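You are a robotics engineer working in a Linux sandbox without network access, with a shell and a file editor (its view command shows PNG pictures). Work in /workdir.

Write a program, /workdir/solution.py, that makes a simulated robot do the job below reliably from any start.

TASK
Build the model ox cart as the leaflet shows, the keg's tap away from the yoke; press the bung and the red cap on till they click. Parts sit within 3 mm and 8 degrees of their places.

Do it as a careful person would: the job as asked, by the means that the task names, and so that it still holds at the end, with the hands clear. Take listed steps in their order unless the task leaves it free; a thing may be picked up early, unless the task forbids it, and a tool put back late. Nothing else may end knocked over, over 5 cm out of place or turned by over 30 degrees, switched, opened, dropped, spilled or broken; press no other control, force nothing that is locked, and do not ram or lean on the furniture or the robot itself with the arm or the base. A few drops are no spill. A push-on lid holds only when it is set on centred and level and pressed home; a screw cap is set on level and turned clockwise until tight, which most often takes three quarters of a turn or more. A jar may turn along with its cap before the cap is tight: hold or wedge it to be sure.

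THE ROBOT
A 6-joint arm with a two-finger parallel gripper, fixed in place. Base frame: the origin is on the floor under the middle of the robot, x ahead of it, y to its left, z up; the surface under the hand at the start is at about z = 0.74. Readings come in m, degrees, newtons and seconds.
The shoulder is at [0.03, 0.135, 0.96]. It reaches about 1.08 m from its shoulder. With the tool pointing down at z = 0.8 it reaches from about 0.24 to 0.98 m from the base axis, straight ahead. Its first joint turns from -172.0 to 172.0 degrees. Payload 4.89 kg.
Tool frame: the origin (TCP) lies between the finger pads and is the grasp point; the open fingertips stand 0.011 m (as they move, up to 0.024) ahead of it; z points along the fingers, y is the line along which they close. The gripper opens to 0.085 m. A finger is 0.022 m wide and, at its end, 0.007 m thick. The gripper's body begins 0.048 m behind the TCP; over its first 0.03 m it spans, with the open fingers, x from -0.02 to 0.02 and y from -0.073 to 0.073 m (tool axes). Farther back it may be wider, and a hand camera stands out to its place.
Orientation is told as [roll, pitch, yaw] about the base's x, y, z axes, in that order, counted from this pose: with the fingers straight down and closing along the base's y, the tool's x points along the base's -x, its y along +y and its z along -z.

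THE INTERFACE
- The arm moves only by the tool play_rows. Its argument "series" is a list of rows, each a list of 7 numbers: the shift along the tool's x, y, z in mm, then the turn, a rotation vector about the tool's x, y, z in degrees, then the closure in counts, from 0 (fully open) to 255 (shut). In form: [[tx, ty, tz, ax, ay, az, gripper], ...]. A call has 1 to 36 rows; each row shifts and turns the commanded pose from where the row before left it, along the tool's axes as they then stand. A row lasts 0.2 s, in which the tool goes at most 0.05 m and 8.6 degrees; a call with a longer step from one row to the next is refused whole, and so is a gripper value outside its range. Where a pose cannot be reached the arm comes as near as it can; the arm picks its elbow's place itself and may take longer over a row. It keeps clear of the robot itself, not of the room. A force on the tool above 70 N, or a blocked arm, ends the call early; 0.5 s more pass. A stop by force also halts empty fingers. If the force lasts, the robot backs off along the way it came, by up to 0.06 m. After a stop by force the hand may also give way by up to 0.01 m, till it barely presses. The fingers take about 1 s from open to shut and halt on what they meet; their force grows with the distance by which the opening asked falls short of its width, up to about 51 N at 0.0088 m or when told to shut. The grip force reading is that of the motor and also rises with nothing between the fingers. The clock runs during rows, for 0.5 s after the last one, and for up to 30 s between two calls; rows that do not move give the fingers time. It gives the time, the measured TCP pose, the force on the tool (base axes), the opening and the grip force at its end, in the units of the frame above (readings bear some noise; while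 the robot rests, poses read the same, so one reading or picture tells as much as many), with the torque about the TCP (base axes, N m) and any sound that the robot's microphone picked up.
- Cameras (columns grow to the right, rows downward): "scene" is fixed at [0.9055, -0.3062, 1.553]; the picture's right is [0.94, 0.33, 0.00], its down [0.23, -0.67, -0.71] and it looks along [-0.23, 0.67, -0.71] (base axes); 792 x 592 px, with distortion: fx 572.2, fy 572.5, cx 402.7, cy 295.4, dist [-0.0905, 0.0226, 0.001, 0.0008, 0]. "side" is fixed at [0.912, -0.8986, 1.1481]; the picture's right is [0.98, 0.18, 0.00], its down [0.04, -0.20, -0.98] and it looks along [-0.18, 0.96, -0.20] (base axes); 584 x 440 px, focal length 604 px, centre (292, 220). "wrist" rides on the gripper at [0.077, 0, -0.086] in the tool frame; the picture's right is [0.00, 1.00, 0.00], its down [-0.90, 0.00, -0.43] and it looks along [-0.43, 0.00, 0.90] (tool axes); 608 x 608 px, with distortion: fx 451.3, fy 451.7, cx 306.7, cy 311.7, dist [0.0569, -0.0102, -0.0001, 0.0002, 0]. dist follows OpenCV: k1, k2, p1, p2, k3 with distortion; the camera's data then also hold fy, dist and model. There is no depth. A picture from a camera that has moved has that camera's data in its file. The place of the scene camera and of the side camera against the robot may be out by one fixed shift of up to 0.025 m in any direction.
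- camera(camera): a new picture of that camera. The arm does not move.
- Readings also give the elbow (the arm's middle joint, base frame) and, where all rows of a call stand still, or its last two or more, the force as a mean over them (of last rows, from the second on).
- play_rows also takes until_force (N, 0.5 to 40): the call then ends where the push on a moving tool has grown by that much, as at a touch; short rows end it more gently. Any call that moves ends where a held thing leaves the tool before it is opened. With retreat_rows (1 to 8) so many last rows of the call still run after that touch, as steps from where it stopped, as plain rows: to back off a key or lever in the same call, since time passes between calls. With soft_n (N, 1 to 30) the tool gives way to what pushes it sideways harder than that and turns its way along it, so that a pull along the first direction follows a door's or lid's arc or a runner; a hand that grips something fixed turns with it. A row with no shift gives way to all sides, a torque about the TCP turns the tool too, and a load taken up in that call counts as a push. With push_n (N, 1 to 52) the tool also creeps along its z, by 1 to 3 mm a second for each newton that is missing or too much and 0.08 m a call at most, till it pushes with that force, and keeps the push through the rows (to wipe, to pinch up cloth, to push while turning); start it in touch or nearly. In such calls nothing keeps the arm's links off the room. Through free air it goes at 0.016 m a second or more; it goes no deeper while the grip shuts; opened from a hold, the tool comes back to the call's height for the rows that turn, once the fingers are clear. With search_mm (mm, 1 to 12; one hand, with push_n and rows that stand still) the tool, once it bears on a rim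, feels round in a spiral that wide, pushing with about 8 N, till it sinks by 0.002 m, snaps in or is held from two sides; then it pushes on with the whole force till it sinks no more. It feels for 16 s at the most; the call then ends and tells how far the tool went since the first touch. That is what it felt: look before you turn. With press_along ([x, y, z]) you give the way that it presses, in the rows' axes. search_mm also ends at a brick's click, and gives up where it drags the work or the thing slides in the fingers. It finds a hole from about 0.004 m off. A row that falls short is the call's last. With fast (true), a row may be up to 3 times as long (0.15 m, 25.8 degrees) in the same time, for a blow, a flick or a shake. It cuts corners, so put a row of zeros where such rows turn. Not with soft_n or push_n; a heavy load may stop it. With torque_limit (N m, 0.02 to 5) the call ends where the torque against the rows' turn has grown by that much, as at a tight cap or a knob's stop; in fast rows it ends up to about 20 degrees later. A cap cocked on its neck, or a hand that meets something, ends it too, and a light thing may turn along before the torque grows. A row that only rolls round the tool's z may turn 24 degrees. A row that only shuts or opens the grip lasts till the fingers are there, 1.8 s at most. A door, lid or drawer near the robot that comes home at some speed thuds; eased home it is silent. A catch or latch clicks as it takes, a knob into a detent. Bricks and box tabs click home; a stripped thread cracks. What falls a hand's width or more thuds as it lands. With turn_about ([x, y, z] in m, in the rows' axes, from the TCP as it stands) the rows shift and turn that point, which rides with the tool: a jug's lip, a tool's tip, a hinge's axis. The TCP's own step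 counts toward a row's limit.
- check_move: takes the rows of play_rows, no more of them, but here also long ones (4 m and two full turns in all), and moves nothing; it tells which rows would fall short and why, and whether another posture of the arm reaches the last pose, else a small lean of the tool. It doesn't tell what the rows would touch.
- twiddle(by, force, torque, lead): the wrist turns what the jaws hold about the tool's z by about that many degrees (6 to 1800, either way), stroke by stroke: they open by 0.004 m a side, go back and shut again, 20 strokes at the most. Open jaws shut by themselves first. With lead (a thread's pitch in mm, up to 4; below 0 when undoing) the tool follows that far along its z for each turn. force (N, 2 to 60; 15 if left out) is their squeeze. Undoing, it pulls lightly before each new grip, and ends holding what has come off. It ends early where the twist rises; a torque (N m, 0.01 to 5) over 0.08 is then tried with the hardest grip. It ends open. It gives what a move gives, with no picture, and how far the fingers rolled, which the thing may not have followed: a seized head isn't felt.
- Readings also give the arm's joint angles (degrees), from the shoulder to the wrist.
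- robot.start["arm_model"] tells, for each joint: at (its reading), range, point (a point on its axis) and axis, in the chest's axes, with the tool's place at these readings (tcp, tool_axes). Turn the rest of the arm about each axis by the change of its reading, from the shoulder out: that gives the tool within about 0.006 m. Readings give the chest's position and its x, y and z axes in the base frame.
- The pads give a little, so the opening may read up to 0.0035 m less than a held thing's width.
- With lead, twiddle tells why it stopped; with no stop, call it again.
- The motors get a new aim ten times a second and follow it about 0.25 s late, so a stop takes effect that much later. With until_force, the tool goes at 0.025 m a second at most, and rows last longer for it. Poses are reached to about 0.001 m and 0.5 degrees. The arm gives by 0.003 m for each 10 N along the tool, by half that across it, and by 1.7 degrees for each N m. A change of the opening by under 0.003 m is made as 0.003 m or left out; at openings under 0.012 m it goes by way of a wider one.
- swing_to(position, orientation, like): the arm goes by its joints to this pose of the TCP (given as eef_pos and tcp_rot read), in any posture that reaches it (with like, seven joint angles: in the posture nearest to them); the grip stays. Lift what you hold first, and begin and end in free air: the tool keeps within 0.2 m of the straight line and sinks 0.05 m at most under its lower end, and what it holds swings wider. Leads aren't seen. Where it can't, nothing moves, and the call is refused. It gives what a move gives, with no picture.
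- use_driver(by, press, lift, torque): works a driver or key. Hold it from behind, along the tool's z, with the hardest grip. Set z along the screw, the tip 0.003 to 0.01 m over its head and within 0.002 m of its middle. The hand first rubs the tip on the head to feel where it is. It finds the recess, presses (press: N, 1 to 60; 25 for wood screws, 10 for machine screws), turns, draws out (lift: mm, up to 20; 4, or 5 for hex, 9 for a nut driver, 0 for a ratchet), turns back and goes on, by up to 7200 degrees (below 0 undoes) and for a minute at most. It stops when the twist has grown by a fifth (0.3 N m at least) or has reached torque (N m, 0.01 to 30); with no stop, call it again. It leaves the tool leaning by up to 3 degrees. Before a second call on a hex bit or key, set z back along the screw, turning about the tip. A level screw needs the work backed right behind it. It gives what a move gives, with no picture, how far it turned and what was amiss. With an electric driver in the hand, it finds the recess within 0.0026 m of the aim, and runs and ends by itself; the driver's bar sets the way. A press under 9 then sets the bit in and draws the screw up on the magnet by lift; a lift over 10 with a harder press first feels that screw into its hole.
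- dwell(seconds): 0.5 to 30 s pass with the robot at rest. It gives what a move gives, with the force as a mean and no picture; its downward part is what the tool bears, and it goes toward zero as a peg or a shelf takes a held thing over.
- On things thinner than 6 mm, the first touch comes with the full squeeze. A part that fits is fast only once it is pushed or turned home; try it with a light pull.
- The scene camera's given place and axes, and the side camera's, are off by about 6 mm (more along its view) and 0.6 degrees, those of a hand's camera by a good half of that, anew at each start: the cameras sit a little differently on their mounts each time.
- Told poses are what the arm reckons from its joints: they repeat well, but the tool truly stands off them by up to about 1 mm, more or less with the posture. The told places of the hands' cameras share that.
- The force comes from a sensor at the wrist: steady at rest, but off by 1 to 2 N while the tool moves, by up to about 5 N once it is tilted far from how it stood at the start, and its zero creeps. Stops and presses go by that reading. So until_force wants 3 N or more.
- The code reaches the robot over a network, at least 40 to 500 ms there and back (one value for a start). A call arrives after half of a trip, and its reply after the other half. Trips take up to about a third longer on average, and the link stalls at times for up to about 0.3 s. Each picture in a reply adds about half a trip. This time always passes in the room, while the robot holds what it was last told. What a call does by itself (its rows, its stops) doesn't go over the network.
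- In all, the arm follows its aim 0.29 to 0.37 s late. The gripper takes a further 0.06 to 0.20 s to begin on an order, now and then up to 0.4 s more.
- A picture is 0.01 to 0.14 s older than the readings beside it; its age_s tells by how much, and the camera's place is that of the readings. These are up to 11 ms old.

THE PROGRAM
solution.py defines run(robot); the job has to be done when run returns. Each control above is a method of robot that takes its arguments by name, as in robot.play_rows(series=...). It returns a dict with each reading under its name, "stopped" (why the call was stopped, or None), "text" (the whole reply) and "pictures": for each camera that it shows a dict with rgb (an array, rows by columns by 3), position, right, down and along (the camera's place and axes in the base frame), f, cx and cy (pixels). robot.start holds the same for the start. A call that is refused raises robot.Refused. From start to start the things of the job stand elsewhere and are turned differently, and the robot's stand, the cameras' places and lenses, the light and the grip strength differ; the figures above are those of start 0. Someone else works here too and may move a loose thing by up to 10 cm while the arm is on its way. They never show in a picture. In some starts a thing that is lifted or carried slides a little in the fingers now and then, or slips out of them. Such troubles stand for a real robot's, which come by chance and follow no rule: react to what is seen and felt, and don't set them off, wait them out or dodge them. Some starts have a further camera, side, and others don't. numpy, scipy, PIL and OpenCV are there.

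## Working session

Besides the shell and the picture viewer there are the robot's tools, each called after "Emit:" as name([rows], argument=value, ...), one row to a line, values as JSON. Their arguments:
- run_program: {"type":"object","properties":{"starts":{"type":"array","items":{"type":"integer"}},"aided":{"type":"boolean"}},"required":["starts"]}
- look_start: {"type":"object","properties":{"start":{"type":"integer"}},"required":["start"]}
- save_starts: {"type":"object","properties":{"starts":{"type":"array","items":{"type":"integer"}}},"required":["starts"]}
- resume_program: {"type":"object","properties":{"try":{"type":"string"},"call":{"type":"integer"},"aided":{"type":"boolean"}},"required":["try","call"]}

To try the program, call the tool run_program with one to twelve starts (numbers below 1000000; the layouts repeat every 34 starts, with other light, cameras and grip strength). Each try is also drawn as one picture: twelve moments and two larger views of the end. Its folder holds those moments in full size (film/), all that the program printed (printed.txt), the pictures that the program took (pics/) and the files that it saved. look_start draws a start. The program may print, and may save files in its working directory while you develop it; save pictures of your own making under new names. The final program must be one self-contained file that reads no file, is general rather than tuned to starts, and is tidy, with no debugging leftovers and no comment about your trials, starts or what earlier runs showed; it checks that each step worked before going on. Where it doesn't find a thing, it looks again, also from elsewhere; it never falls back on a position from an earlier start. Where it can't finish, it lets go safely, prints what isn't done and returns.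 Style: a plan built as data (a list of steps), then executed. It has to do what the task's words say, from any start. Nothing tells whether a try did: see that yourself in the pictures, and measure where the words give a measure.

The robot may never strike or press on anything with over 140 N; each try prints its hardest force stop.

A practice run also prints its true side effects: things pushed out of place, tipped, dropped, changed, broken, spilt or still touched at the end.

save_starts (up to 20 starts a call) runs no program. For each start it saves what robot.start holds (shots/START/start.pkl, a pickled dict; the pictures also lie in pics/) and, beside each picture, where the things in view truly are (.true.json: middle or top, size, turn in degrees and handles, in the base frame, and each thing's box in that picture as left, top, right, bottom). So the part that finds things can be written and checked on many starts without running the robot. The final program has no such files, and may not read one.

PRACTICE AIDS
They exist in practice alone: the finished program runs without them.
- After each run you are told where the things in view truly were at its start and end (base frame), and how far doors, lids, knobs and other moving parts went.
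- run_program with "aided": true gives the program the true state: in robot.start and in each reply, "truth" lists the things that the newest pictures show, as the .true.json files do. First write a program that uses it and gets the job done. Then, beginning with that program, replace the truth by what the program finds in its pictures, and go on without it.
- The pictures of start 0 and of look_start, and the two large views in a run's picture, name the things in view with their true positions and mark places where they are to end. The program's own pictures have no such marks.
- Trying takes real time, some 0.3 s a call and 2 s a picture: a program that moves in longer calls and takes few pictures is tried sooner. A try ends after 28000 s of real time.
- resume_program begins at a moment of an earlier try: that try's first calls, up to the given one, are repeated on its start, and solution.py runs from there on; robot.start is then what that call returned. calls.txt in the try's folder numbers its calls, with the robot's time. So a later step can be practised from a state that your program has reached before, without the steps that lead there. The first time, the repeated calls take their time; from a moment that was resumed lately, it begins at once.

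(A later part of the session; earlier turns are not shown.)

```bash
cd /workdir && cat src/e_find.py src/f_arm.py
```

```text
# ---------------------------------------------------------------- finding things

def tint(rgb):
    c = np.log(rgb + 6.0)
    return np.stack([c[..., 0] - c[..., 1], c[..., 1] - c[..., 2], c.mean(-1)], -1)


def palette_from(views):
    """For each pixel code, the chance of each paint. The commonest colour at table height is the table's."""
    tints = []
    for view in views:
        uv = np.mgrid[4:view.size[0]:8, 4:view.size[1]:8].reshape(2, -1).T
        reach = np.linalg.norm(view.on_level(uv, TABLE)[:, :2], axis=1)
        uv = uv[(reach > 550) & (reach < 900)]
        tints.append(tint(view.image[uv[:, 1], uv[:, 0]]))
    tints = np.concatenate(tints)
    table = np.median(tints, 0)
    for _ in range(12):
        weight = np.exp(-0.5 * (((tints - table) / (0.03, 0.03, 0.3)) ** 2).sum(1))
        table = weight @ tints / weight.sum()
    colours = tint(np.mgrid[2:256:4, 2:256:4, 2:256:4].reshape(3, -1).T) - table
    chances = []
    for paint, (mean, spread, (a, b, c)) in TINTS.items():
        C = np.outer(spread, spread) * np.array([[1, a, b], [a, 1, c], [b, c, 1]])
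        far = (((colours - mean) @ np.linalg.inv(C)) * (colours - mean)).sum(1)
        chances.append((2 if paint == "table" else 1) * (1 + far / 8) ** -5.5 / np.sqrt(np.linalg.det(C)))
    chances = np.array(chances, np.float32).T
    chances /= chances.sum(1, keepdims=True) + 0.3
    browns = [PAINTS.index("bed"), PAINTS.index("dark")]
    chances[:, browns] += 0.6 * chances[:, browns[::-1]]
    chances[:, PAINTS.index("white")] = np.interp(colours[:, 1], (-0.4, -0.28, -0.16, -0.02), (0, 1, 1, 0))
    return chances


def shown_dots(shape, T, view, others):
    """Which of a shape's painted points a view shows."""
    points = apply(T, shape.dots + 0.5 * shape.normals)
    use = (unit(view.T[:3, 3] - points) * (shape.normals @ T[:3, :3].T)).sum(1) > 0.3
    use[use] = view.sees(points[use], [(shape, T), *others])
    return use


def paint_match(shape, poses, views, shown, palette):
    """For each pose, how well the colours in the views fit a shape's paints."""
    total = np.zeros(len(poses))
    for view, use in zip(views, shown):
        points = shape.dots[use] @ poses[:, :3, :3].transpose(0, 2, 1) + poses[:, None, :3, 3]
        uv = (view.project(points) + 0.5).clip(0, view.size - 1).astype(int)
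        total += palette[view.code[uv[..., 1], uv[..., 0]], shape.paint[use]].sum(1)
    return total / max(1, np.sum(shown))


def settle(shape, T, views, others, palette, spread, seed=0):
    """Moves a rough pose, by about the spread (mm, degrees), to where the colours fit best."""
    chance = np.random.default_rng(seed)
    for scale in (1.0, 0.5):
        shown = [shown_dots(shape, T, v, others) for v in views]
        centre, width = np.zeros(6), scale * np.array(spread, float)
        for _ in range(5):
            steps = centre + width * chance.standard_normal((48, 6))
            poses = np.tile(np.eye(4), (len(steps), 1, 1))
            poses[:, :3, :3] = Rotation.from_rotvec(steps[:, 3:], degrees=True).as_matrix() @ T[:3, :3]
            poses[:, :3, 3] = apply(T, shape.middle) + steps[:, :3] - poses[:, :3, :3] @ shape.middle
            value = paint_match(shape, poses, views, shown, palette) - 0.002 * ((steps / spread) ** 2).sum(1)
            best = steps[np.argsort(-value)[:8]]
            centre, width = best.mean(0), 0.7 * best.std(0) + 0.35 * width
        T = shifted(pivoted(T, from_rotvec(centre[3:]), shape.middle), centre[:3])
    return T


def merit(shape, T, views, others, palette):
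    """From 0 to 1: how surely the views show this shape at this pose."""
    share, count = agreement(shape, T, views, others)
    match = paint_match(shape, T[None], views, [shown_dots(shape, T, v, others) for v in views], palette)[0]
    return share * min(1.0, 0.15 + 1.3 * match) * count / (count + 8)


@functools.cache
def stencils(kind):
    """For each way to rest: its pose, points on top with their paints, and points just outside the outline."""
    shape, found = SHAPES[kind], []
    for rest in RESTS[kind][:1] if kind == "keg" else RESTS[kind]:
        top = np.flatnonzero((shape.normals @ rest[2, :3] > 0.5)
                             & ~shape.hides(shape.dots + 0.5 * shape.normals, apply(inv(rest), 1e4 * Z)))
        top = top[np.linspace(0, len(top) - 1, min(len(top), 36)).astype(int)]
        corners = apply(rest, shape.corners)
        ring = (corners[:, None, :2] + circle(3 + shape.radius / 12, 8)).reshape(-1, 2)
        ring = ring[np.resize(ConvexHull(ring).vertices, len(ConvexHull(ring).vertices) + 1)]
        walked = np.r_[0, np.cumsum(np.linalg.norm(np.diff(ring, axis=0), axis=1))]
        stops = np.linspace(0, walked[-1], 20, endpoint=False)
        halo = np.c_[(*(np.interp(stops, walked, c) for c in ring.T), np.full(20, min(12, corners[:, 2].mean())))]
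        if kind == "hem":
            halo = np.repeat(halo[halo[:, 1] < 8], 2, 0)
        found.append((rest, apply(rest, shape.dots[top]), shape.paint[top], halo))
    return found


def footholds(xy, fixtures):
    """The level places at these points where something could lie: on the table or on top of a fixture."""
    found = []
    for level in (0, 7, 14.6, 18, 28, 104):
        points = np.c_[xy, np.full(len(xy), TABLE + level)]
        below, above = (gaps(points + dz * Z, fixtures, 2) for dz in (-1, 2))
        found.append(points[((below < 0) | (level == 0)) & (above > 0)])
    return np.concatenate(found)


def guesses(kind, views, others, fixtures, palette, centre, span):
    """Rough poses within span of a centre at which the views show a thing's paints, unexplained by other things."""
    shape = SHAPES[kind]
    paints = np.unique(shape.paint)
    cell = np.clip(shape.radius / 20, 2, 5)
    count = int(2 * (span + 1.5 * shape.radius + 20) / cell)
    corner = centre[:2] - cell * count / 2
    tall = [(s, T) for s, T in others if not any(s is f for f, _ in fixtures)]
    images = []
    for view in views:
        seen = ~view.covered([*view.blockers, *tall])
        fresh = seen & ~view.covered(fixtures, [PAINTS[p] for p in paints])
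        images.append(np.dstack([palette[:, paints][view.code] * fresh[..., None], seen]).astype(np.float32))

    @functools.cache
    def layer(level):
        total = sum(v.from_above(image, np.r_[corner, TABLE + 6 * level], cell, count) for v, image in zip(views, images))
        return (total[..., :-1] / (total[..., -1:] + 0.4)).transpose(2, 0, 1).reshape(len(paints), -1)

    def rate(places, yaws):
        rates = np.zeros((len(yaws), len(places)), np.float32)
        cells = np.round((places[:, :2] - corner) / cell).astype(int) @ (1, count)
        steps = np.array([np.round((points @ turn(Z, yaw).T)[:, :2] / cell).astype(int) @ (1, count) for yaw in yaws])
        for ground in np.unique(places[:, 2]):
            on = np.flatnonzero(places[:, 2] == ground)
            levels = np.round((points[:, 2] + ground - TABLE) / 6).astype(int)
            rates[:, on] = sum(w * layer(level)[c].take(cells[on] + step[:, None], mode="clip")
                               for w, level, c, step in zip(weights, levels, channels, steps.T))
        return rates

    ticks = np.arange(-span, span + 1, 2 * cell)
    grid = np.stack(np.meshgrid(ticks, ticks), -1).reshape(-1, 2)
    places = footholds(grid[np.linalg.norm(grid, axis=1) <= span + cell] + centre[:2], fixtures)
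    found = []
    for rest, dots, paint, halo in stencils(kind):
        points, weights = np.r_[dots, halo], np.r_[np.full(len(dots), 1 / len(dots)), np.full(len(halo), -0.7 / len(halo))]
        channels = np.searchsorted(paints, np.r_[paint, np.full(len(halo), np.bincount(paint).argmax())])
        inner, outer = np.sort(np.linalg.norm(halo[:, :2], axis=1))[[0, -1]]
        likely = places[rate(places, (0, 45, 90, 135)).max(0) > 0.03]
        yaws = np.arange(0, 360, 10.0)
        rates = rate(likely, yaws)
        for _ in range(6):
            if not rates.size or rates.max() < 0.08:
                break
            i, j = np.unravel_index(rates.argmax(), rates.shape)
            close = np.linalg.norm(likely - likely[j], axis=1) < 0.7 * outer
            alike = np.abs((yaws - yaws[i] + 180) % 360 - 180) < (50 if outer > 1.2 * inner else 181)
            rates[np.ix_(alike, close)] = -1
            fine = likely[j] + cell * np.array([(x, y, 0) for x in range(-3, 4) for y in range(-3, 4)])
            turns = yaws[i] + np.arange(-8, 9, 2)
            finer = rate(fine, turns)
            i, j = np.unravel_index(finer.argmax(), finer.shape)
            found.append((finer.max(), pose(fine[j], turn(Z, turns[i])) @ rest))
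    found.sort(key=lambda f: -f[0])
    return [T for value, T in found[:8] if value > 0.5 * found[0][0]]


def keg_turned_right(T, views, others, palette):
    """The keg's body looks alike all round and from both ends: its tap and bung hole tell how it lies."""
    trials = []
    for end, roll in itertools.product((0, 180), np.arange(0, 360, 15)):
        U = T @ pose(R=turn(Z, end) @ turn(X, roll))
        U = fit(SHAPES["fittings"], U, views, stiffness((0.3, 0.3, 0.3, 8, 0.3, 0.3), U[:3, :3]), others, (6, 3), None, 0 * X)
        trials.append((merit(SHAPES["fittings"], U, views, others, palette), U))
    return fit(SHAPES["keg"], max(trials, key=lambda t: t[0])[1], views, stiffness((2, 2, 2, 3, 3, 3)), others, (3, 2))


def leaflet_at(hem, views, others, palette):
    """How well the views show a leaflet that stands at a hem, with its print or its back to the robot, and its pose."""
    shape, found = SHAPES["leaflet"], [(0.0, None)]
    steps = np.array([pose((x, y, 0), turn(Z, a)) for x in range(-90, 91, 5) for y in range(-18, 19, 4) for a in range(-3, 4)])
    strip = np.array([(x, y, 1.66 * y) for x in range(-200, 201, 8) for y in range(10, 60, 6)])
    for printed, side in ((True, np.eye(4)), (False, pose(190 * Y, turn(Z, 180)))):
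        traces = [t for t in (Trace(shape, hem @ side, v, others) for v in views) if len(t.uv)]
        if traces:
            poses = hem @ steps @ side
            T = poses[sum(t.support(poses) for t in traces).argmax()]
            T = fit(shape, T, views, stiffness((8, 8, 0.1, 0.02, 0.02, 3)), others)
            points = apply(T @ inv(side), strip)
            codes = np.concatenate([v.code[tuple(v.project(points[v.sees(points, others)]).astype(int).T[::-1])] for v in views])
            inked = palette[codes, PAINTS.index("dark")].sum() > 0.07 * len(codes)
            share, count = agreement(shape, T, views, others)
            found.append((share * count / (count + 60) - 0.2 * (inked != printed), T))
    return max(found, key=lambda f: f[0])


def best_fit(kind, starts, views, others, palette):
    """The best pose that can be made of some rough ones, and its merit."""
    shape, fixture = SHAPES[kind], SHAPES[kind].radius > 80

    def refined(T, spread, seed=None):
        near = [v for v in views if v.inside(v.project(apply(T, shape.middle)), -0.6 * shape.radius)]
        if seed is not None:
            T = settle(shape, T, near, others, palette, spread, seed)
        T = fit(shape, T, near, stiffness(np.maximum(spread, (0, 0, 1, 0, 0, 0))), others)
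        return merit(shape, T, near, others, palette), T, near

    level = (8, 8, 0.1, 0.02, 0.02, 6) if fixture else (3, 3, 0.1, 0.5, 0.5, 8)
    seeds = [0] if fixture else [None, 0]
    trials = [refined(T, level, seed) for T in starts for seed in seeds]
    trials.sort(key=lambda t: -t[0])
    if not trials:
        return 0.0, None
    if not fixture:
        for seed, (_, T, _) in enumerate([trials[0]] + trials[:4]):
            value, T, near = refined(T, (3, 3, 4, 10, 10, 8), seed or None)
            trials.append((value - 0.03, T, near))
    value, T, near = max(trials, key=lambda t: t[0])
    if kind == "keg" and value > 0.3:
        T = keg_turned_right(T, near, others, palette)
        value = merit(shape, T, near, others, palette)
    return value, T


# ---------------------------------------------------------------- moving the arm

class Setback(Exception):
    """Something went otherwise than planned; the step can be tried again."""


class Blocked(Setback):
    """No way was found for the arm, so it has not moved."""


class Room:
    """The things that the robot has to keep clear of."""

    def __init__(self, kinematics, bodies):
        self.kinematics, self.bodies = kinematics, bodies
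        self.clouds = [apply(T, shape.cloud) for shape, T in bodies]
        self.boxes = np.array([(c.min(0), c.max(0)) for c in self.clouds]).reshape(-1, 2, 3)

    def around(self, points, limit):
        return np.flatnonzero(np.all((self.boxes[:, 0] < points.max(0) + limit) & (self.boxes[:, 1] > points.min(0) - limit), 1))

    def gap(self, shape, T, limit=20):
        corners = apply(T, shape.corners)
        near = self.around(corners, limit)
        if not len(near):
            return limit
        return min(gaps(np.concatenate([self.clouds[i] for i in near]), [(shape, T)], limit).min(),
                   gaps(corners, [self.bodies[i] for i in near], limit).min())

    def clearance(self, tool, opening, load=None):
        """The least distance of the arm, the hand and its load (shape, pose in the hand) from everything else."""
        q = self.kinematics.joints(tool)
        if np.isnan(q[0]):
            return -np.inf
        elbow, first, second, third = self.kinematics.links(q)[1]
        balls = np.concatenate([np.linspace(a, b, 6) for a, b in [
            ((elbow + first) / 2, first), (first + 0.2 * (first - second), second), (second + 0.2 * (second - third), third),
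            (third - 20 * tool[:3, 2], third + 40 * tool[:3, 2])]])
        found = [gaps(balls, [self.bodies[i] for i in self.around(balls, 80)], 80).min() - 58, balls[:, 2].min() - TABLE - 62]
        for shape, T in [(hand_shape(round(opening)), tool)] + ([(load[0], tool @ load[1])] if load else []):
            height = (shape.corners @ T[2, :3]).min() + T[2, 3] - TABLE
            found += [self.gap(shape, T), height + 4 * (height > 0.85)]
        return min(found)


def paced(path, longest=44.0, count=1):
    """Poses along a path over 0..1, one for each row, that start and stop gently."""
    while True:
        s = np.linspace(0, 1, count + 1)
        poses = [path(x) for x in 0.25 * s + 0.75 * s * s * (3 - 2 * s)]
        worst = max(max(d / longest, a / 7.8) for d, a in map(apart, poses, poses[1:]))
        if worst <= 1:
            return poses[1:]
        count = int(count * min(worst, 3)) + 1


def route(room, A, B, opening, load=None):
    """Rows' poses from A to B: up as far as needed, across by the joints, and down. None if there is no way."""
    kinematics = room.kinematics

    def clear(poses, margin):
        middles = [between(a, b, 0.5) for a, b in zip(poses, poses[1:])]
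        return all(room.clearance(T, opening, load) >= margin for T in poses + middles)

    def lifts(T):
        """Poses above T, drawn in where they would be out of reach, for as long as the way up to them is free."""
        margin = min(room.clearance(T, opening, load) - 1, 3)
        found = [T]
        while found[-1][2, 3] < TABLE + 400:
            ups = [shifted(found[-1], 25 * Z - pull * unit(T[:3, 3] * (1, 1, 0))) for pull in (0, 10, 25, 50, -25)]
            up = next((U for U in ups if kinematics.joints(U)[2] > 18 and clear([found[-1], U], margin)), None)
            if up is None:
                break
            found.append(up)
        return found

    def leg(poses):
        along = lambda s: between(poses[min(int(s), len(poses) - 2)], poses[min(int(s), len(poses) - 2) + 1], s - min(int(s), len(poses) - 2))
        return paced(lambda s: along(s * (len(poses) - 1))) if len(poses) > 1 else []

    if np.isnan(kinematics.joints(np.array([A, B]))).any():
        return None
    ups, downs = lifts(A), lifts(B)
    lowest = 180 if np.linalg.norm((A - B)[:2, 3]) > 150 else 0
    for height in TABLE + np.arange(lowest, 420, 30):
        i, j = (min(np.searchsorted([T[2, 3] for T in side], height), len(side) - 1) for side in (ups, downs))
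        qa, qb = kinematics.joints(np.array([ups[i], downs[j]]))
        across = paced(lambda s: kinematics.links(qa + s * (qb - qa))[0])
        if clear([ups[i]] + across, 8 if len(across) < 4 else 16):
            return leg(ups[:i + 1]) + across + leg(downs[j::-1])
    return None


class Arm:
    """Drives the robot, and keeps track of the pose that it was last told (aim) and the one that it reads (at)."""

    def __init__(self, robot):
        self.robot, self.kinematics, self.pads = robot, Kinematics(robot.start), np.eye(4)
        self.read(robot.start)
        self.aim, self.closure, self.heard = self.at, 0, ""

    def reckon_from(self, pads):
        """Takes the place where the pads truly are for the tool frame."""
        self.pads, self.aim, self.at = self.pads @ pads, self.aim @ pads, self.at @ pads

    def read(self, reply):
        self.at, self.opening = told_pose(reply) @ self.pads, 1000 * reply["gripper_width"]
        self.force = np.array(reply["contact_force"])

    def play(self, poses, **options):
        """Runs through the poses, one a row, and tells whether it got to the end."""
        for first in range(0, len(poses), 36):
            some = poses[first:first + 36]
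            steps = [self.pads @ inv(a) @ b @ inv(self.pads) for a, b in zip([self.aim] + some, some)]
            reply = self.robot.play_rows(
                series=[[*D[:3, 3].tolist(), *rotvec(D[:3, :3]).tolist(), self.closure] for D in steps], **options)
            self.read(reply)
            self.heard += reply["text"]
            if reply["stopped"] or "out of reach" in reply["text"]:
                self.aim = self.at
                return False
            self.aim = some[-1]
        return True

    def follow(self, poses):
        """A move through free air."""
        if not self.play(poses + poses[-1:]):
            raise Setback("the arm was stopped on its way")
        far, turned = apart(self.aim, self.at)
        if far > 1.6 or turned > 0.8:
            self.aim = self.at
        else:
            self.aim = between(self.aim, self.at, 0.3)

    def line(self, T, longest=30.0):
        self.follow(paced(lambda s: between(self.aim, T, s), longest))

    def feel(self, T, force, step=2.5):
        """Goes straight to T in short rows, and tells whether it met something on the way."""
        far, turned = apart(self.aim, T)
        count = int(max(far / step, turned / 2)) + 1
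        return not self.play([between(self.aim, T, (i + 1) / count) for i in range(count)] + [T], until_force=force)

    def open_to(self, opening):
        closure = int(np.clip(round((85.3 - opening) / 0.3355), 0, 255))
        if closure != self.closure:
            self.closure = closure
            self.play([self.aim])

    def shut(self):
        self.closure = 255
        self.play([self.aim, self.aim])
```

```bash
cd /workdir && cat src/g_grasp.py src/h_scene.py
```

```text
# ---------------------------------------------------------------- choosing grasps

# The fingers close along axis on a width about centre, their tips one of the depths beyond it, at one of the leans.
Pinch = namedtuple("Pinch", "centre axis width depths cost leans", defaults=[range(0, 360, 15)])
Grasp = namedtuple("Grasp", "T pinch cost")
Stance = namedtuple("Stance", "cost tool way opening")
Move = namedtuple("Move", "cost grasp take put origin site")

STEEP = (0, 15, 30, 37.5, 45, 52.5, 60, 75, 90)
PINCHES = {
    "wheel": [Pinch((0, 44, 0), Z, 12, (14,), 0, [0]), Pinch((0, 0, 11), Y, 28, (3,), 4, STEEP)],
    "pin": [Pinch((0, 0, z), Y, 13, (5, 3.5), (z - 9.5) / 4, STEEP) for z in (9.5, 12, 14.5)]
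    + [Pinch((0, 0, -1), Z, 42, (4,), 5, [0])],
    "bung": [Pinch((0, 0, z), Y, 18, (5, 3.5), (z - 8.5) / 4, STEEP) for z in (8.5, 11, 13.5)]
    + [Pinch((0, 0, 6), Y, 18, (3.5,), 2, (120, 135, 150, 180)), Pinch((0, 0, 4.5), Z, 25, (5, 3.5), 3, [0])],
    "cap": [Pinch((0, 0, 7.5), Y, 18, (5, 3.5), 0, (*STEEP, 120, 135, 150, 180)), Pinch((0, 0, 11.5), Y, 18, (3.5,), 3, STEEP),
            Pinch((0, 0, 10), Z, 20, (4,), 5, [0])],
    "stake": [Pinch((0, 0, 63), Y, 12.2, (10, 5, 3.5), 0, STEEP), Pinch((0, 0, 40), Y, 12.5, (5, 3.5), 3, STEEP)],
    "saddle": [Pinch((0, 0, 6), X, 14, (4,), 0), Pinch((0, 18, 7), X, 14, (5,), 1.5),
               Pinch((0, 0, 10), Y, 58, (7, 4), 2), Pinch((0, 0, -1.5), Z, 19, (4,), 5)],
    "yoke": [Pinch((0, 0, 7), X, 20, (4.5,), 0), Pinch((0, 45, 11), X, 20, (7,), 3), Pinch((0, 45, 11), Z, 14, (6,), 5)],
    "keg": [Pinch((0, 0, 0), turn(X, roll) @ Y, 57, (12, 6), 0.7 * (roll % 22.5 > 0)) for roll in np.arange(0, 180, 11.25)],
}

# The turns about its own z axis after which a part looks as before.
ROUND = ("wheel", "pin", "bung", "cap", "stake")
SPINS = {kind: np.array([pose(R=turn(Z, a)) for a in range(0, 360, 15 if kind in ROUND else 360 if kind == "keg" else 180)])
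         for kind in PINCHES}
SPINS["wheel"] = np.r_[SPINS["wheel"], SPINS["wheel"] @ pose(R=turn(X, 180))]


def nearest_alike(kind, goal, T):
    """Of the poses in which a part looks as it does at the goal, the one nearest to T."""
    if kind not in ROUND:
        return min(goal @ SPINS[kind], key=lambda U: apart(U, T)[1])
    axis = -goal[:3, 2] if kind == "wheel" and goal[:3, 2] @ T[:3, 2] < 0 else goal[:3, 2]
    return pose(goal[:3, 3], swing(T[:3, 2], axis) @ T[:3, :3])


@functools.cache
def grasps(kind):
    """The tool poses, in a part's own frame, at which the fingers fit round it."""
    found, part = [], Room(None, [(SHAPES[kind], np.eye(4))])
    for pinch in PINCHES[kind]:
        first = -Y if abs(pinch.axis[2]) > 0.5 and kind != "keg" else np.cross(pinch.axis, X if abs(pinch.axis[0]) < 0.5 else -Y)
        for lean in pinch.leans:
            z = turn(pinch.axis, lean) @ first
            for (rank, depth), aside in itertools.product(enumerate(pinch.depths), (0, -3.8, 3.8, -7.5, 7.5)):
                R = axes(z, pinch.axis)
                T = pose(pinch.centre + R @ (aside, 0, depth - fingertip(pinch.width)), R)
                if part.gap(hand_shape(round(pinch.width + 6)), T, 2) > 0.5:
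                    cost = pinch.cost + 0.5 * rank + abs(aside) / 7
                    found += [Grasp(T, pinch, cost), Grasp(T @ pose(R=turn(Z, 180)), pinch, cost)]
    return found, np.array([g.T for g in found]), np.array([g.cost for g in found])


class Site:
    """A part's pose at which the hand takes it or lets it go; out is the shift that frees the part from there."""

    def __init__(self, room, kind, T, out):
        self.room, self.kind, self.T, self.out, self.known = room, kind, T, out, {}
        if kind in ROUND and abs(T[2, 2]) < 0.97:
            T = pose(T[:3, 3], axes(T[:3, 2], np.cross(Z, T[:3, 2])))
        all_grasps, from_tool, _ = grasps(kind)
        self.tools = (T @ SPINS[kind])[None] @ from_tool[:, None]
        upward = self.tools[..., 2, :]
        widths = np.array([g.pinch.width + 4.5 for g in all_grasps])[:, None]
        lowest = upward @ (0, 0, 0, 1) + fingertip(widths) * upward[..., 2] - 11 * np.abs(upward[..., 0]) \
            - (widths / 2 + 7.5) * np.abs(upward[..., 1])
        possible = (upward[..., 2] < -0.42) & (lowest > TABLE + 0.5)
        self.costs = np.full(possible.shape, np.inf)
        self.costs[possible] = room.kinematics.strain(self.tools[possible])
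        self.least = self.costs.min(1)

    def stance(self, number, width):
        """The best way to stand at the part with one of its grasps, or None."""
        if number not in self.known:
            found = []
            for i in np.argsort(self.costs[number]):
                if self.costs[number, i] >= min([np.inf] + [s.cost - 0.3 for s in found]):
                    break
                found += self.tried(self.tools[number, i], self.costs[number, i], width)
            self.known[number] = min(found, key=lambda s: s.cost, default=None)
        return self.known[number]

    def tried(self, tool, cost, width):
        def least(poses, opening):
            found = np.inf
            for T in poses:
                found = min(found, self.room.clearance(T, opening))
                if found < 0.9:
                    break
            return found

        shut = least([tool, shifted(tool, self.out), shifted(tool, self.out / 2)], width)
        if shut >= 0.9:
            upward = unit(Z - tool[2, 1] * tool[:3, 1])
            for extra, (play, way) in enumerate(itertools.product((11, 7, 4.5), (upward, -tool[:3, 2]))):
                apart_ = least([shifted(tool, s * way) for s in (0, 12, 26, 42)], width + play)
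                if apart_ >= 0.9:
                    tight = max(0, 1 - min(shut, apart_) / 6)
                    return [Stance(cost + 0.5 * extra + 2.5 * tight ** 2, tool, way, width + play)]
        return []


def shared_grasp(here, there, limit=np.inf, patience=400):
    """The best move from one site to another with one grasp, if there is one that costs less than the limit."""
    all_grasps, _, costs = grasps(here.kind)
    bounds, best = costs + here.least + there.least, None
    for number in np.argsort(bounds)[:patience]:
        if bounds[number] >= (best.cost - 0.5 if best else limit):
            break
        grasp = all_grasps[number]
        a = here.stance(number, grasp.pinch.width)
        b = a and there.stance(number, grasp.pinch.width)
        if b and grasp.cost + a.cost + b.cost < (best.cost if best else limit):
            best = Move(grasp.cost + a.cost + b.cost, grasp, a, b, here, there)
    return best


def upright(kind, T, goal):
    """By how much a part has to be tipped to stand as it does at the goal."""
    tip = angle(T[2, :3], goal[2, :3])
    return abs(angle(T[2, :3], Z) - angle(goal[2, :3], Z)) if kind in ROUND else tip


def next_move(here, goal, places):
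    """A part's move straight to its goal or, if that is much the harder, to one of some places on the table."""
    kind, best = here.kind, shared_grasp(here, goal)
    if best and best.cost < 12:
        return best
    base = grasps(kind)[2]
    yaws = range(0, 360, 45)
    stops = [Site(here.room, kind, pose(place, turn(Z, yaw)) @ rest, here.out)
             for place in places() for rest in RESTS[kind][:1 if kind == "bung" else None] for yaw in yaws
             if upright(kind, rest, goal.T) < upright(kind, here.T, goal.T) + 15 and upright(kind, rest, here.T) < 110]
    bounds = [((base + here.least + stop.least).min(), (base + goal.least + stop.least).min()) for stop in stops]
    cost = best.cost if best else np.inf
    for number in np.argsort([max(b) + 0.3 * min(b) for b in bounds])[:40]:
        if max(bounds[number]) + 0.3 * min(bounds[number]) + 4 < cost:
            first = shared_grasp(here, stops[number], cost - 4)
            second = first and shared_grasp(stops[number], goal, cost - 4)
            both = second and max(first.cost, second.cost) + 0.3 * min(first.cost, second.cost) + 4
            if both and both < cost:
                best, cost = first, both
    if not best:
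        for stop, (bound, _) in zip(stops, bounds):
            gain = (upright(kind, here.T, goal.T) - upright(kind, stop.T, goal.T)) / 4
            if gain > 4 and bound - gain < cost - 0.5:
                first = shared_grasp(here, stop, cost + gain)
                if first:
                    best, cost = first, first.cost - gain
    return best


# ---------------------------------------------------------------- keeping track of the table

KIT = {"keg": 1, "saddle": 2, "pin": 2, "bung": 1, "cap": 1}
MIDDLE, SPAN = np.array([520.0, 520.0, TABLE]), 750

# Sweeps over the table: the hand's distance from the robot, its bearing, its yaw against that bearing, its slant.
SWEEPS = [
    [(500, b, 0, 0) for b in (80, 48, 16)] + [(790, b, 0, 0) for b in range(2, 85, 16)]
    + [(700, b, 0, 35) for b in (68, 52, 36, 20)],
    [(800, b, 90, 0) for b in range(65, -20, -16)] + [(560, b, 70, 0) for b in (-15, 10, 35, 60)]
    + [(560, b, -90, 0) for b in (100, 75, 50, 25)] + [(800, b, -90, 0) for b in range(25, 100, 16)],
]


class Thing:
    """Something on the table, and the host that it sits in or on, if any."""

    def __init__(self, kind, T, host=None):
        self.kind, self.shape, self.T, self.host = kind, SHAPES[kind], T, host

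    @property
    def middle(self):
        return apply(self.T, self.shape.middle)


def looking(yaw, slant=0):
    """The hand pointing down, slanted the way that its camera looks."""
    return turn(Z, yaw) @ TOOL_DOWN @ turn(Y, -slant)


def pads_view(pictures, mount, opening):
    """The mean of some pictures, in which only the fingers stay sharp, with the camera placed to fit their pads."""
    view = View(dict(pictures[0], rgb=np.mean([p["rgb"] for p in pictures], 0)), mount)
    pads, here = pads_shape(opening), np.eye(4)
    shifts = np.array([pose(mount[:3, :3] @ v) for v in np.mgrid[-12:13, -10:11, -16:17].reshape(3, -1).T])
    view.T = inv(shifts[Trace(pads, here, view).support(shifts).argmax()]) @ mount
    view.T = inv(fit(pads, here, [view], stiffness((3, 3, 3, 0.5, 0.5, 0.5)), (), (4, 3, 2, 2), pivot=view.T[:3, 3])) @ view.T
    view.tool = here
    return view


def adjusted(mount, sights):
    """Refines the camera's mount together with the poses of sights, each a (shape, pose, views, others, spread)."""
    first, poses = [mount] + [s[1] for s in sights], [mount] + [s[1] for s in sights]
    stiff = 1 / np.square(np.concatenate([(4, 4, 4, 0.7, 0.7, 0.7)] + [s[4] for s in sights]))
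    for reach in (6, 4, 3, 2, 2):
        H, g = np.diag(stiff), stiff * np.concatenate([offset(T, U, 0 * X) for T, U in zip(poses, first)])
        for number, (shape, _, views, others, _) in enumerate(sights, 1):
            for view in views:
                view.T = view.tool @ poses[0]
                trace = Trace(shape, poses[number], view, others).search(reach)
                miss, weight, points, across = trace.errors(poses[number], max(1.5, 1.2 * reach))
                J = np.zeros((len(miss), len(stiff)))
                J[:, :6] = -gradient(points, across, view.T[:3, 3]) @ np.kron(np.eye(2), view.tool[:3, :3])
                J[:, 6 * number:6 * number + 6] = gradient(points, across, poses[number][:3, 3])
                weight = weight / (0.6 * reach) ** 2
                H, g = H + J.T @ (J * weight[:, None]), g + J.T @ (weight * miss)
        poses = [nudged(T, step) for T, step in zip(poses, np.linalg.solve(H, g).reshape(-1, 6))]
    return poses


class Scene:
    """What is known of the things, and the looking that keeps it up to date."""

    def __init__(self, robot):
        self.robot, self.arm = robot, Arm(robot)
        self.told = self.mount = inv(self.arm.at) @ camera_pose(robot.start["pictures"]["wrist"])
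        self.things, self.decoys, self.palette = [], [], None
        self.held = self.in_hand = None

    def all(self, *kinds):
        return [t for t in self.things if t.kind in kinds]

    def bodies(self, *without):
        return [(t.shape, t.T) for t in self.things if t not in without and t is not self.held]

    def room(self, *without):
        return Room(self.arm.kinematics, self.bodies(*without))

    def move(self, thing, T):
        for rider in self.things:
            if rider.host is thing:
                self.move(rider, T @ inv(thing.T) @ rider.T)
        thing.T = T

    def travel(self, T):
        load = self.held and (self.held.shape, self.in_hand)
        poses = route(self.room(), self.arm.aim, T, self.arm.opening, load)
        if poses is None:
            raise Blocked("there is no free way for the arm")
        self.arm.follow(poses)

    def picture(self):
        return self.robot.camera(camera="wrist")["pictures"]["wrist"]

    def view(self, picture):
        tool = camera_pose(picture) @ inv(self.told)
        return View(picture, tool @ self.mount, tool, [(hand_shape(round(self.arm.opening), False), tool)])

    def look(self):
        return self.view(self.picture())

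    def tour(self, stops):
        """Pictures from those of some tool poses that the arm can get to."""
        self.arm.open_to(85)
        pictures = []
        for T in stops:
            try:
                self.travel(T)
            except Blocked:
                continue
            pictures.append(self.picture())
        return pictures

    def sweep(self, number):
        return self.tour([pose(reach * heading(at) + (TABLE + 320) * Z, looking(at + yaw, slant))
                          for reach, at, yaw, slant in SWEEPS[number % len(SWEEPS)]])

    def vantages(self, thing, count, distance, slants=(0, 20)):
        """Tool poses from which the camera has a good look at a thing, from different sides."""
        room, others, target, options = self.room(), self.bodies(thing), thing.middle, []
        for yaw, slant, more in itertools.product(range(0, 360, 30), slants, (0, 70, 150)):
            R = looking(yaw, slant)
            along = R @ self.mount[:3, :3] @ unit((0, -0.1, 1))
            T = pose(target - (distance + more) * along - R @ self.mount[:3, 3], R)
            options.append((0.6 * self.arm.kinematics.strain(T) + more / 50 + rotvec(R @ self.arm.aim[:3, :3].T)[2] ** 2 / 4e4, T, along))
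        points = apply(thing.T, thing.shape.dots[::12])

        @functools.cache
        def flaw(number):
            T = options[number][1]
            if room.clearance(T, 85) < 19:
                return np.inf
            hidden = np.zeros(len(points), bool)
            for shape, U in others:
                hidden |= shape.hides(apply(inv(U), points), apply(inv(U) @ T, self.mount[:3, 3]))
            return 10 * hidden.mean()

        chosen = []
        for _ in range(count):
            costs = [cost + sum(max(0, 50 - angle(along, options[c][2])) / 7 for c in chosen) for cost, _, along in options]
            best = (np.inf, None)
            for number in np.argsort(costs):
                if costs[number] < best[0] and number not in chosen:
                    best = min(best, (costs[number] + flaw(number), number), key=lambda b: b[0])
            if best[1] is not None:
                chosen.append(best[1])
        return [options[number][1] for number in chosen]

    def views_of(self, thing, count, distance, slants=(0, 20)):
        return [self.view(p) for p in self.tour(self.vantages(thing, count, distance, slants))]

    def spot(self, kind, views, centre=MIDDLE, span=SPAN, thing=None):
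        """The merit and the pose of a thing in the views: of a known one, or else of one more of its kind."""
        riders = [t for t in self.things if thing and thing in (t, t.host, t.host and t.host.host)]
        others = self.bodies(*riders)
        fixtures = [(t.shape, t.T) for t in self.all("frame", *RACKS) if kind in PINCHES]
        starts = ([thing.T] if thing else []) + guesses(kind, views, others, fixtures, self.palette, centre, span)
        starts = [T for T in starts if all(np.linalg.norm(apply(T, SHAPES[kind].middle) - d) > 15 for d in self.decoys)]
        return best_fit(kind, starts, views, others, self.palette)

    def add_fixtures(self, views):
        for kind in ("frame", *RACKS):
            if not self.all(kind):
                value, T = self.spot(kind if kind == "frame" else "full " + kind, views)
                if value > 0.5:
                    rack = Thing(kind, T)
                    self.things += [rack] + [Thing(RACKS[kind], T @ U, rack) for _, U in SEATS.get(RACKS.get(kind), [])]
        for _ in range(2 - len(self.all("leaflet"))):
            others = self.bodies()
            hems = guesses("hem", views, others, [], self.palette, MIDDLE, SPAN)
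            value, T = max((leaflet_at(hem, views, others, self.palette) for hem in hems), key=lambda f: f[0], default=(0, None))
            if value > 0.35:
                self.things.append(Thing("leaflet", T))

    def add_parts(self, views):
        for kind, count in KIT.items():
            for _ in range(count - len(self.all(kind))):
                value, T = self.spot(kind, views)
                self.things.append(Thing(kind, T if value > 0.3 else pose(MIDDLE - 100 * Z)))

    def calibrate(self, pads, views):
        fixtures = self.all("frame", *RACKS)
        sights = [(t.shape, t.T, views, self.bodies(t), (5, 5, 1, 0.05, 0.05, 3)) for t in fixtures]
        sights.append((pads_shape(round(self.arm.opening, 1)), np.eye(4), [pads], (), (0.6, 0.6, 0.3, 0.2, 0.15, 0.4)))
        mount, *poses, shift = adjusted(self.mount, sights)
        for thing, T in zip(fixtures, poses):
            self.move(thing, T)
        for view in views:
            view.T = view.tool @ mount
        self.mount, self.told = inv(shift) @ mount, inv(shift) @ self.told
        self.arm.reckon_from(shift)

    def survey(self):
        """Finds how the camera sits, the cart's frame, the racks, the leaflets and the loose parts."""
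        pictures = self.sweep(0)
        pads = pads_view(pictures, self.told, round(self.arm.opening, 1))
        self.mount, views = pads.T, []
        for number in range(1, len(SWEEPS) + 1):
            views += [self.view(p) for p in pictures]
            self.palette = palette_from(views)
            self.add_fixtures(views)
            if len(self.all("frame", *RACKS)) > len(RACKS) or number == len(SWEEPS):
                break
            pictures = self.sweep(number)
        if not self.all("frame"):
            raise Setback("the cart's frame is not to be seen")
        views += self.views_of(self.all("frame")[0], 4, 340, [0])
        self.calibrate(pads, views)
        self.add_parts(views)

    def inspect(self, thing):
        """Looks at a thing from close by, and tells whether it is where it was thought to be, or near it."""
        for _ in range(2):
            views = self.views_of(thing, 3 if thing.kind == "keg" else 2, 170 + 1.1 * thing.shape.radius)
            value, T = self.spot(thing.kind, views, thing.middle, 125, thing)
            if value < 0.5:
                return False
            moved = np.linalg.norm(apply(T, thing.shape.middle) - thing.middle)
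            self.move(thing, T)
            if moved < 35:
                break
        return True

    def locate(self, thing):
        """Looks for a thing where it was last, then round about, then all over the table."""
        self.decoys = []
        if self.inspect(thing):
            return
        for number in range(-1, len(SWEEPS)):
            if number < 0:
                views, region = self.views_of(thing, 3, 400, (0, 25)), (thing.middle, 320)
            else:
                views, region = [self.view(p) for p in self.sweep(number + 1)], (MIDDLE, SPAN)
            for _ in range(3):
                value, T = self.spot(thing.kind, views, *region, thing)
                if value < 0.35:
                    break
                self.move(thing, T)
                if self.inspect(thing):
                    return
                self.decoys.append(apply(T, thing.shape.middle))
        raise Setback(f"a {thing.kind} is not to be seen")

    def refit(self, thing, view, spread, others, reaches=(8, 5, 3, 2)):
        """Corrects a thing's pose from one view, and tells whether the view shows it there."""
        T = fit(thing.shape, thing.T, [view], stiffness(spread), others, reaches)
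        seen = merit(thing.shape, T, [view], others, self.palette) > 0.45
        if seen:
            self.move(thing, T)
        return seen

    def free_places(self, part, count):
        """Bare bits of table among the things, handy for the arm, on which a part can be laid down."""
        grid = np.c_[np.mgrid[0:1000:25, -100:1000:25].reshape(2, -1).T, np.full(40 * 44, TABLE)]
        known = ConvexHull(np.concatenate([apply(T, shape.corners)[:, :2] for shape, T in self.bodies()]))
        grid = grid[(grid[:, :2] @ known.equations[:, :2].T + known.equations[:, 2]).max(1) < -10]
        space = np.min([gaps(grid + up * Z, self.bodies(part), 200) for up in (1, 60, 120)], 0) - part.shape.radius
        costs = np.abs(np.linalg.norm(grid[:, :2], axis=1) - 640) / 8 - np.minimum(space, 80)
        costs += np.linalg.norm(grid - part.middle, axis=1) / 12
        costs[space < 12] = np.inf
        places = []
        while len(places) < count and costs.min() < np.inf:
            places.append(grid[costs.argmin()])
            costs[np.linalg.norm(grid - places[-1], axis=1) < 130] = np.inf
        return places
```

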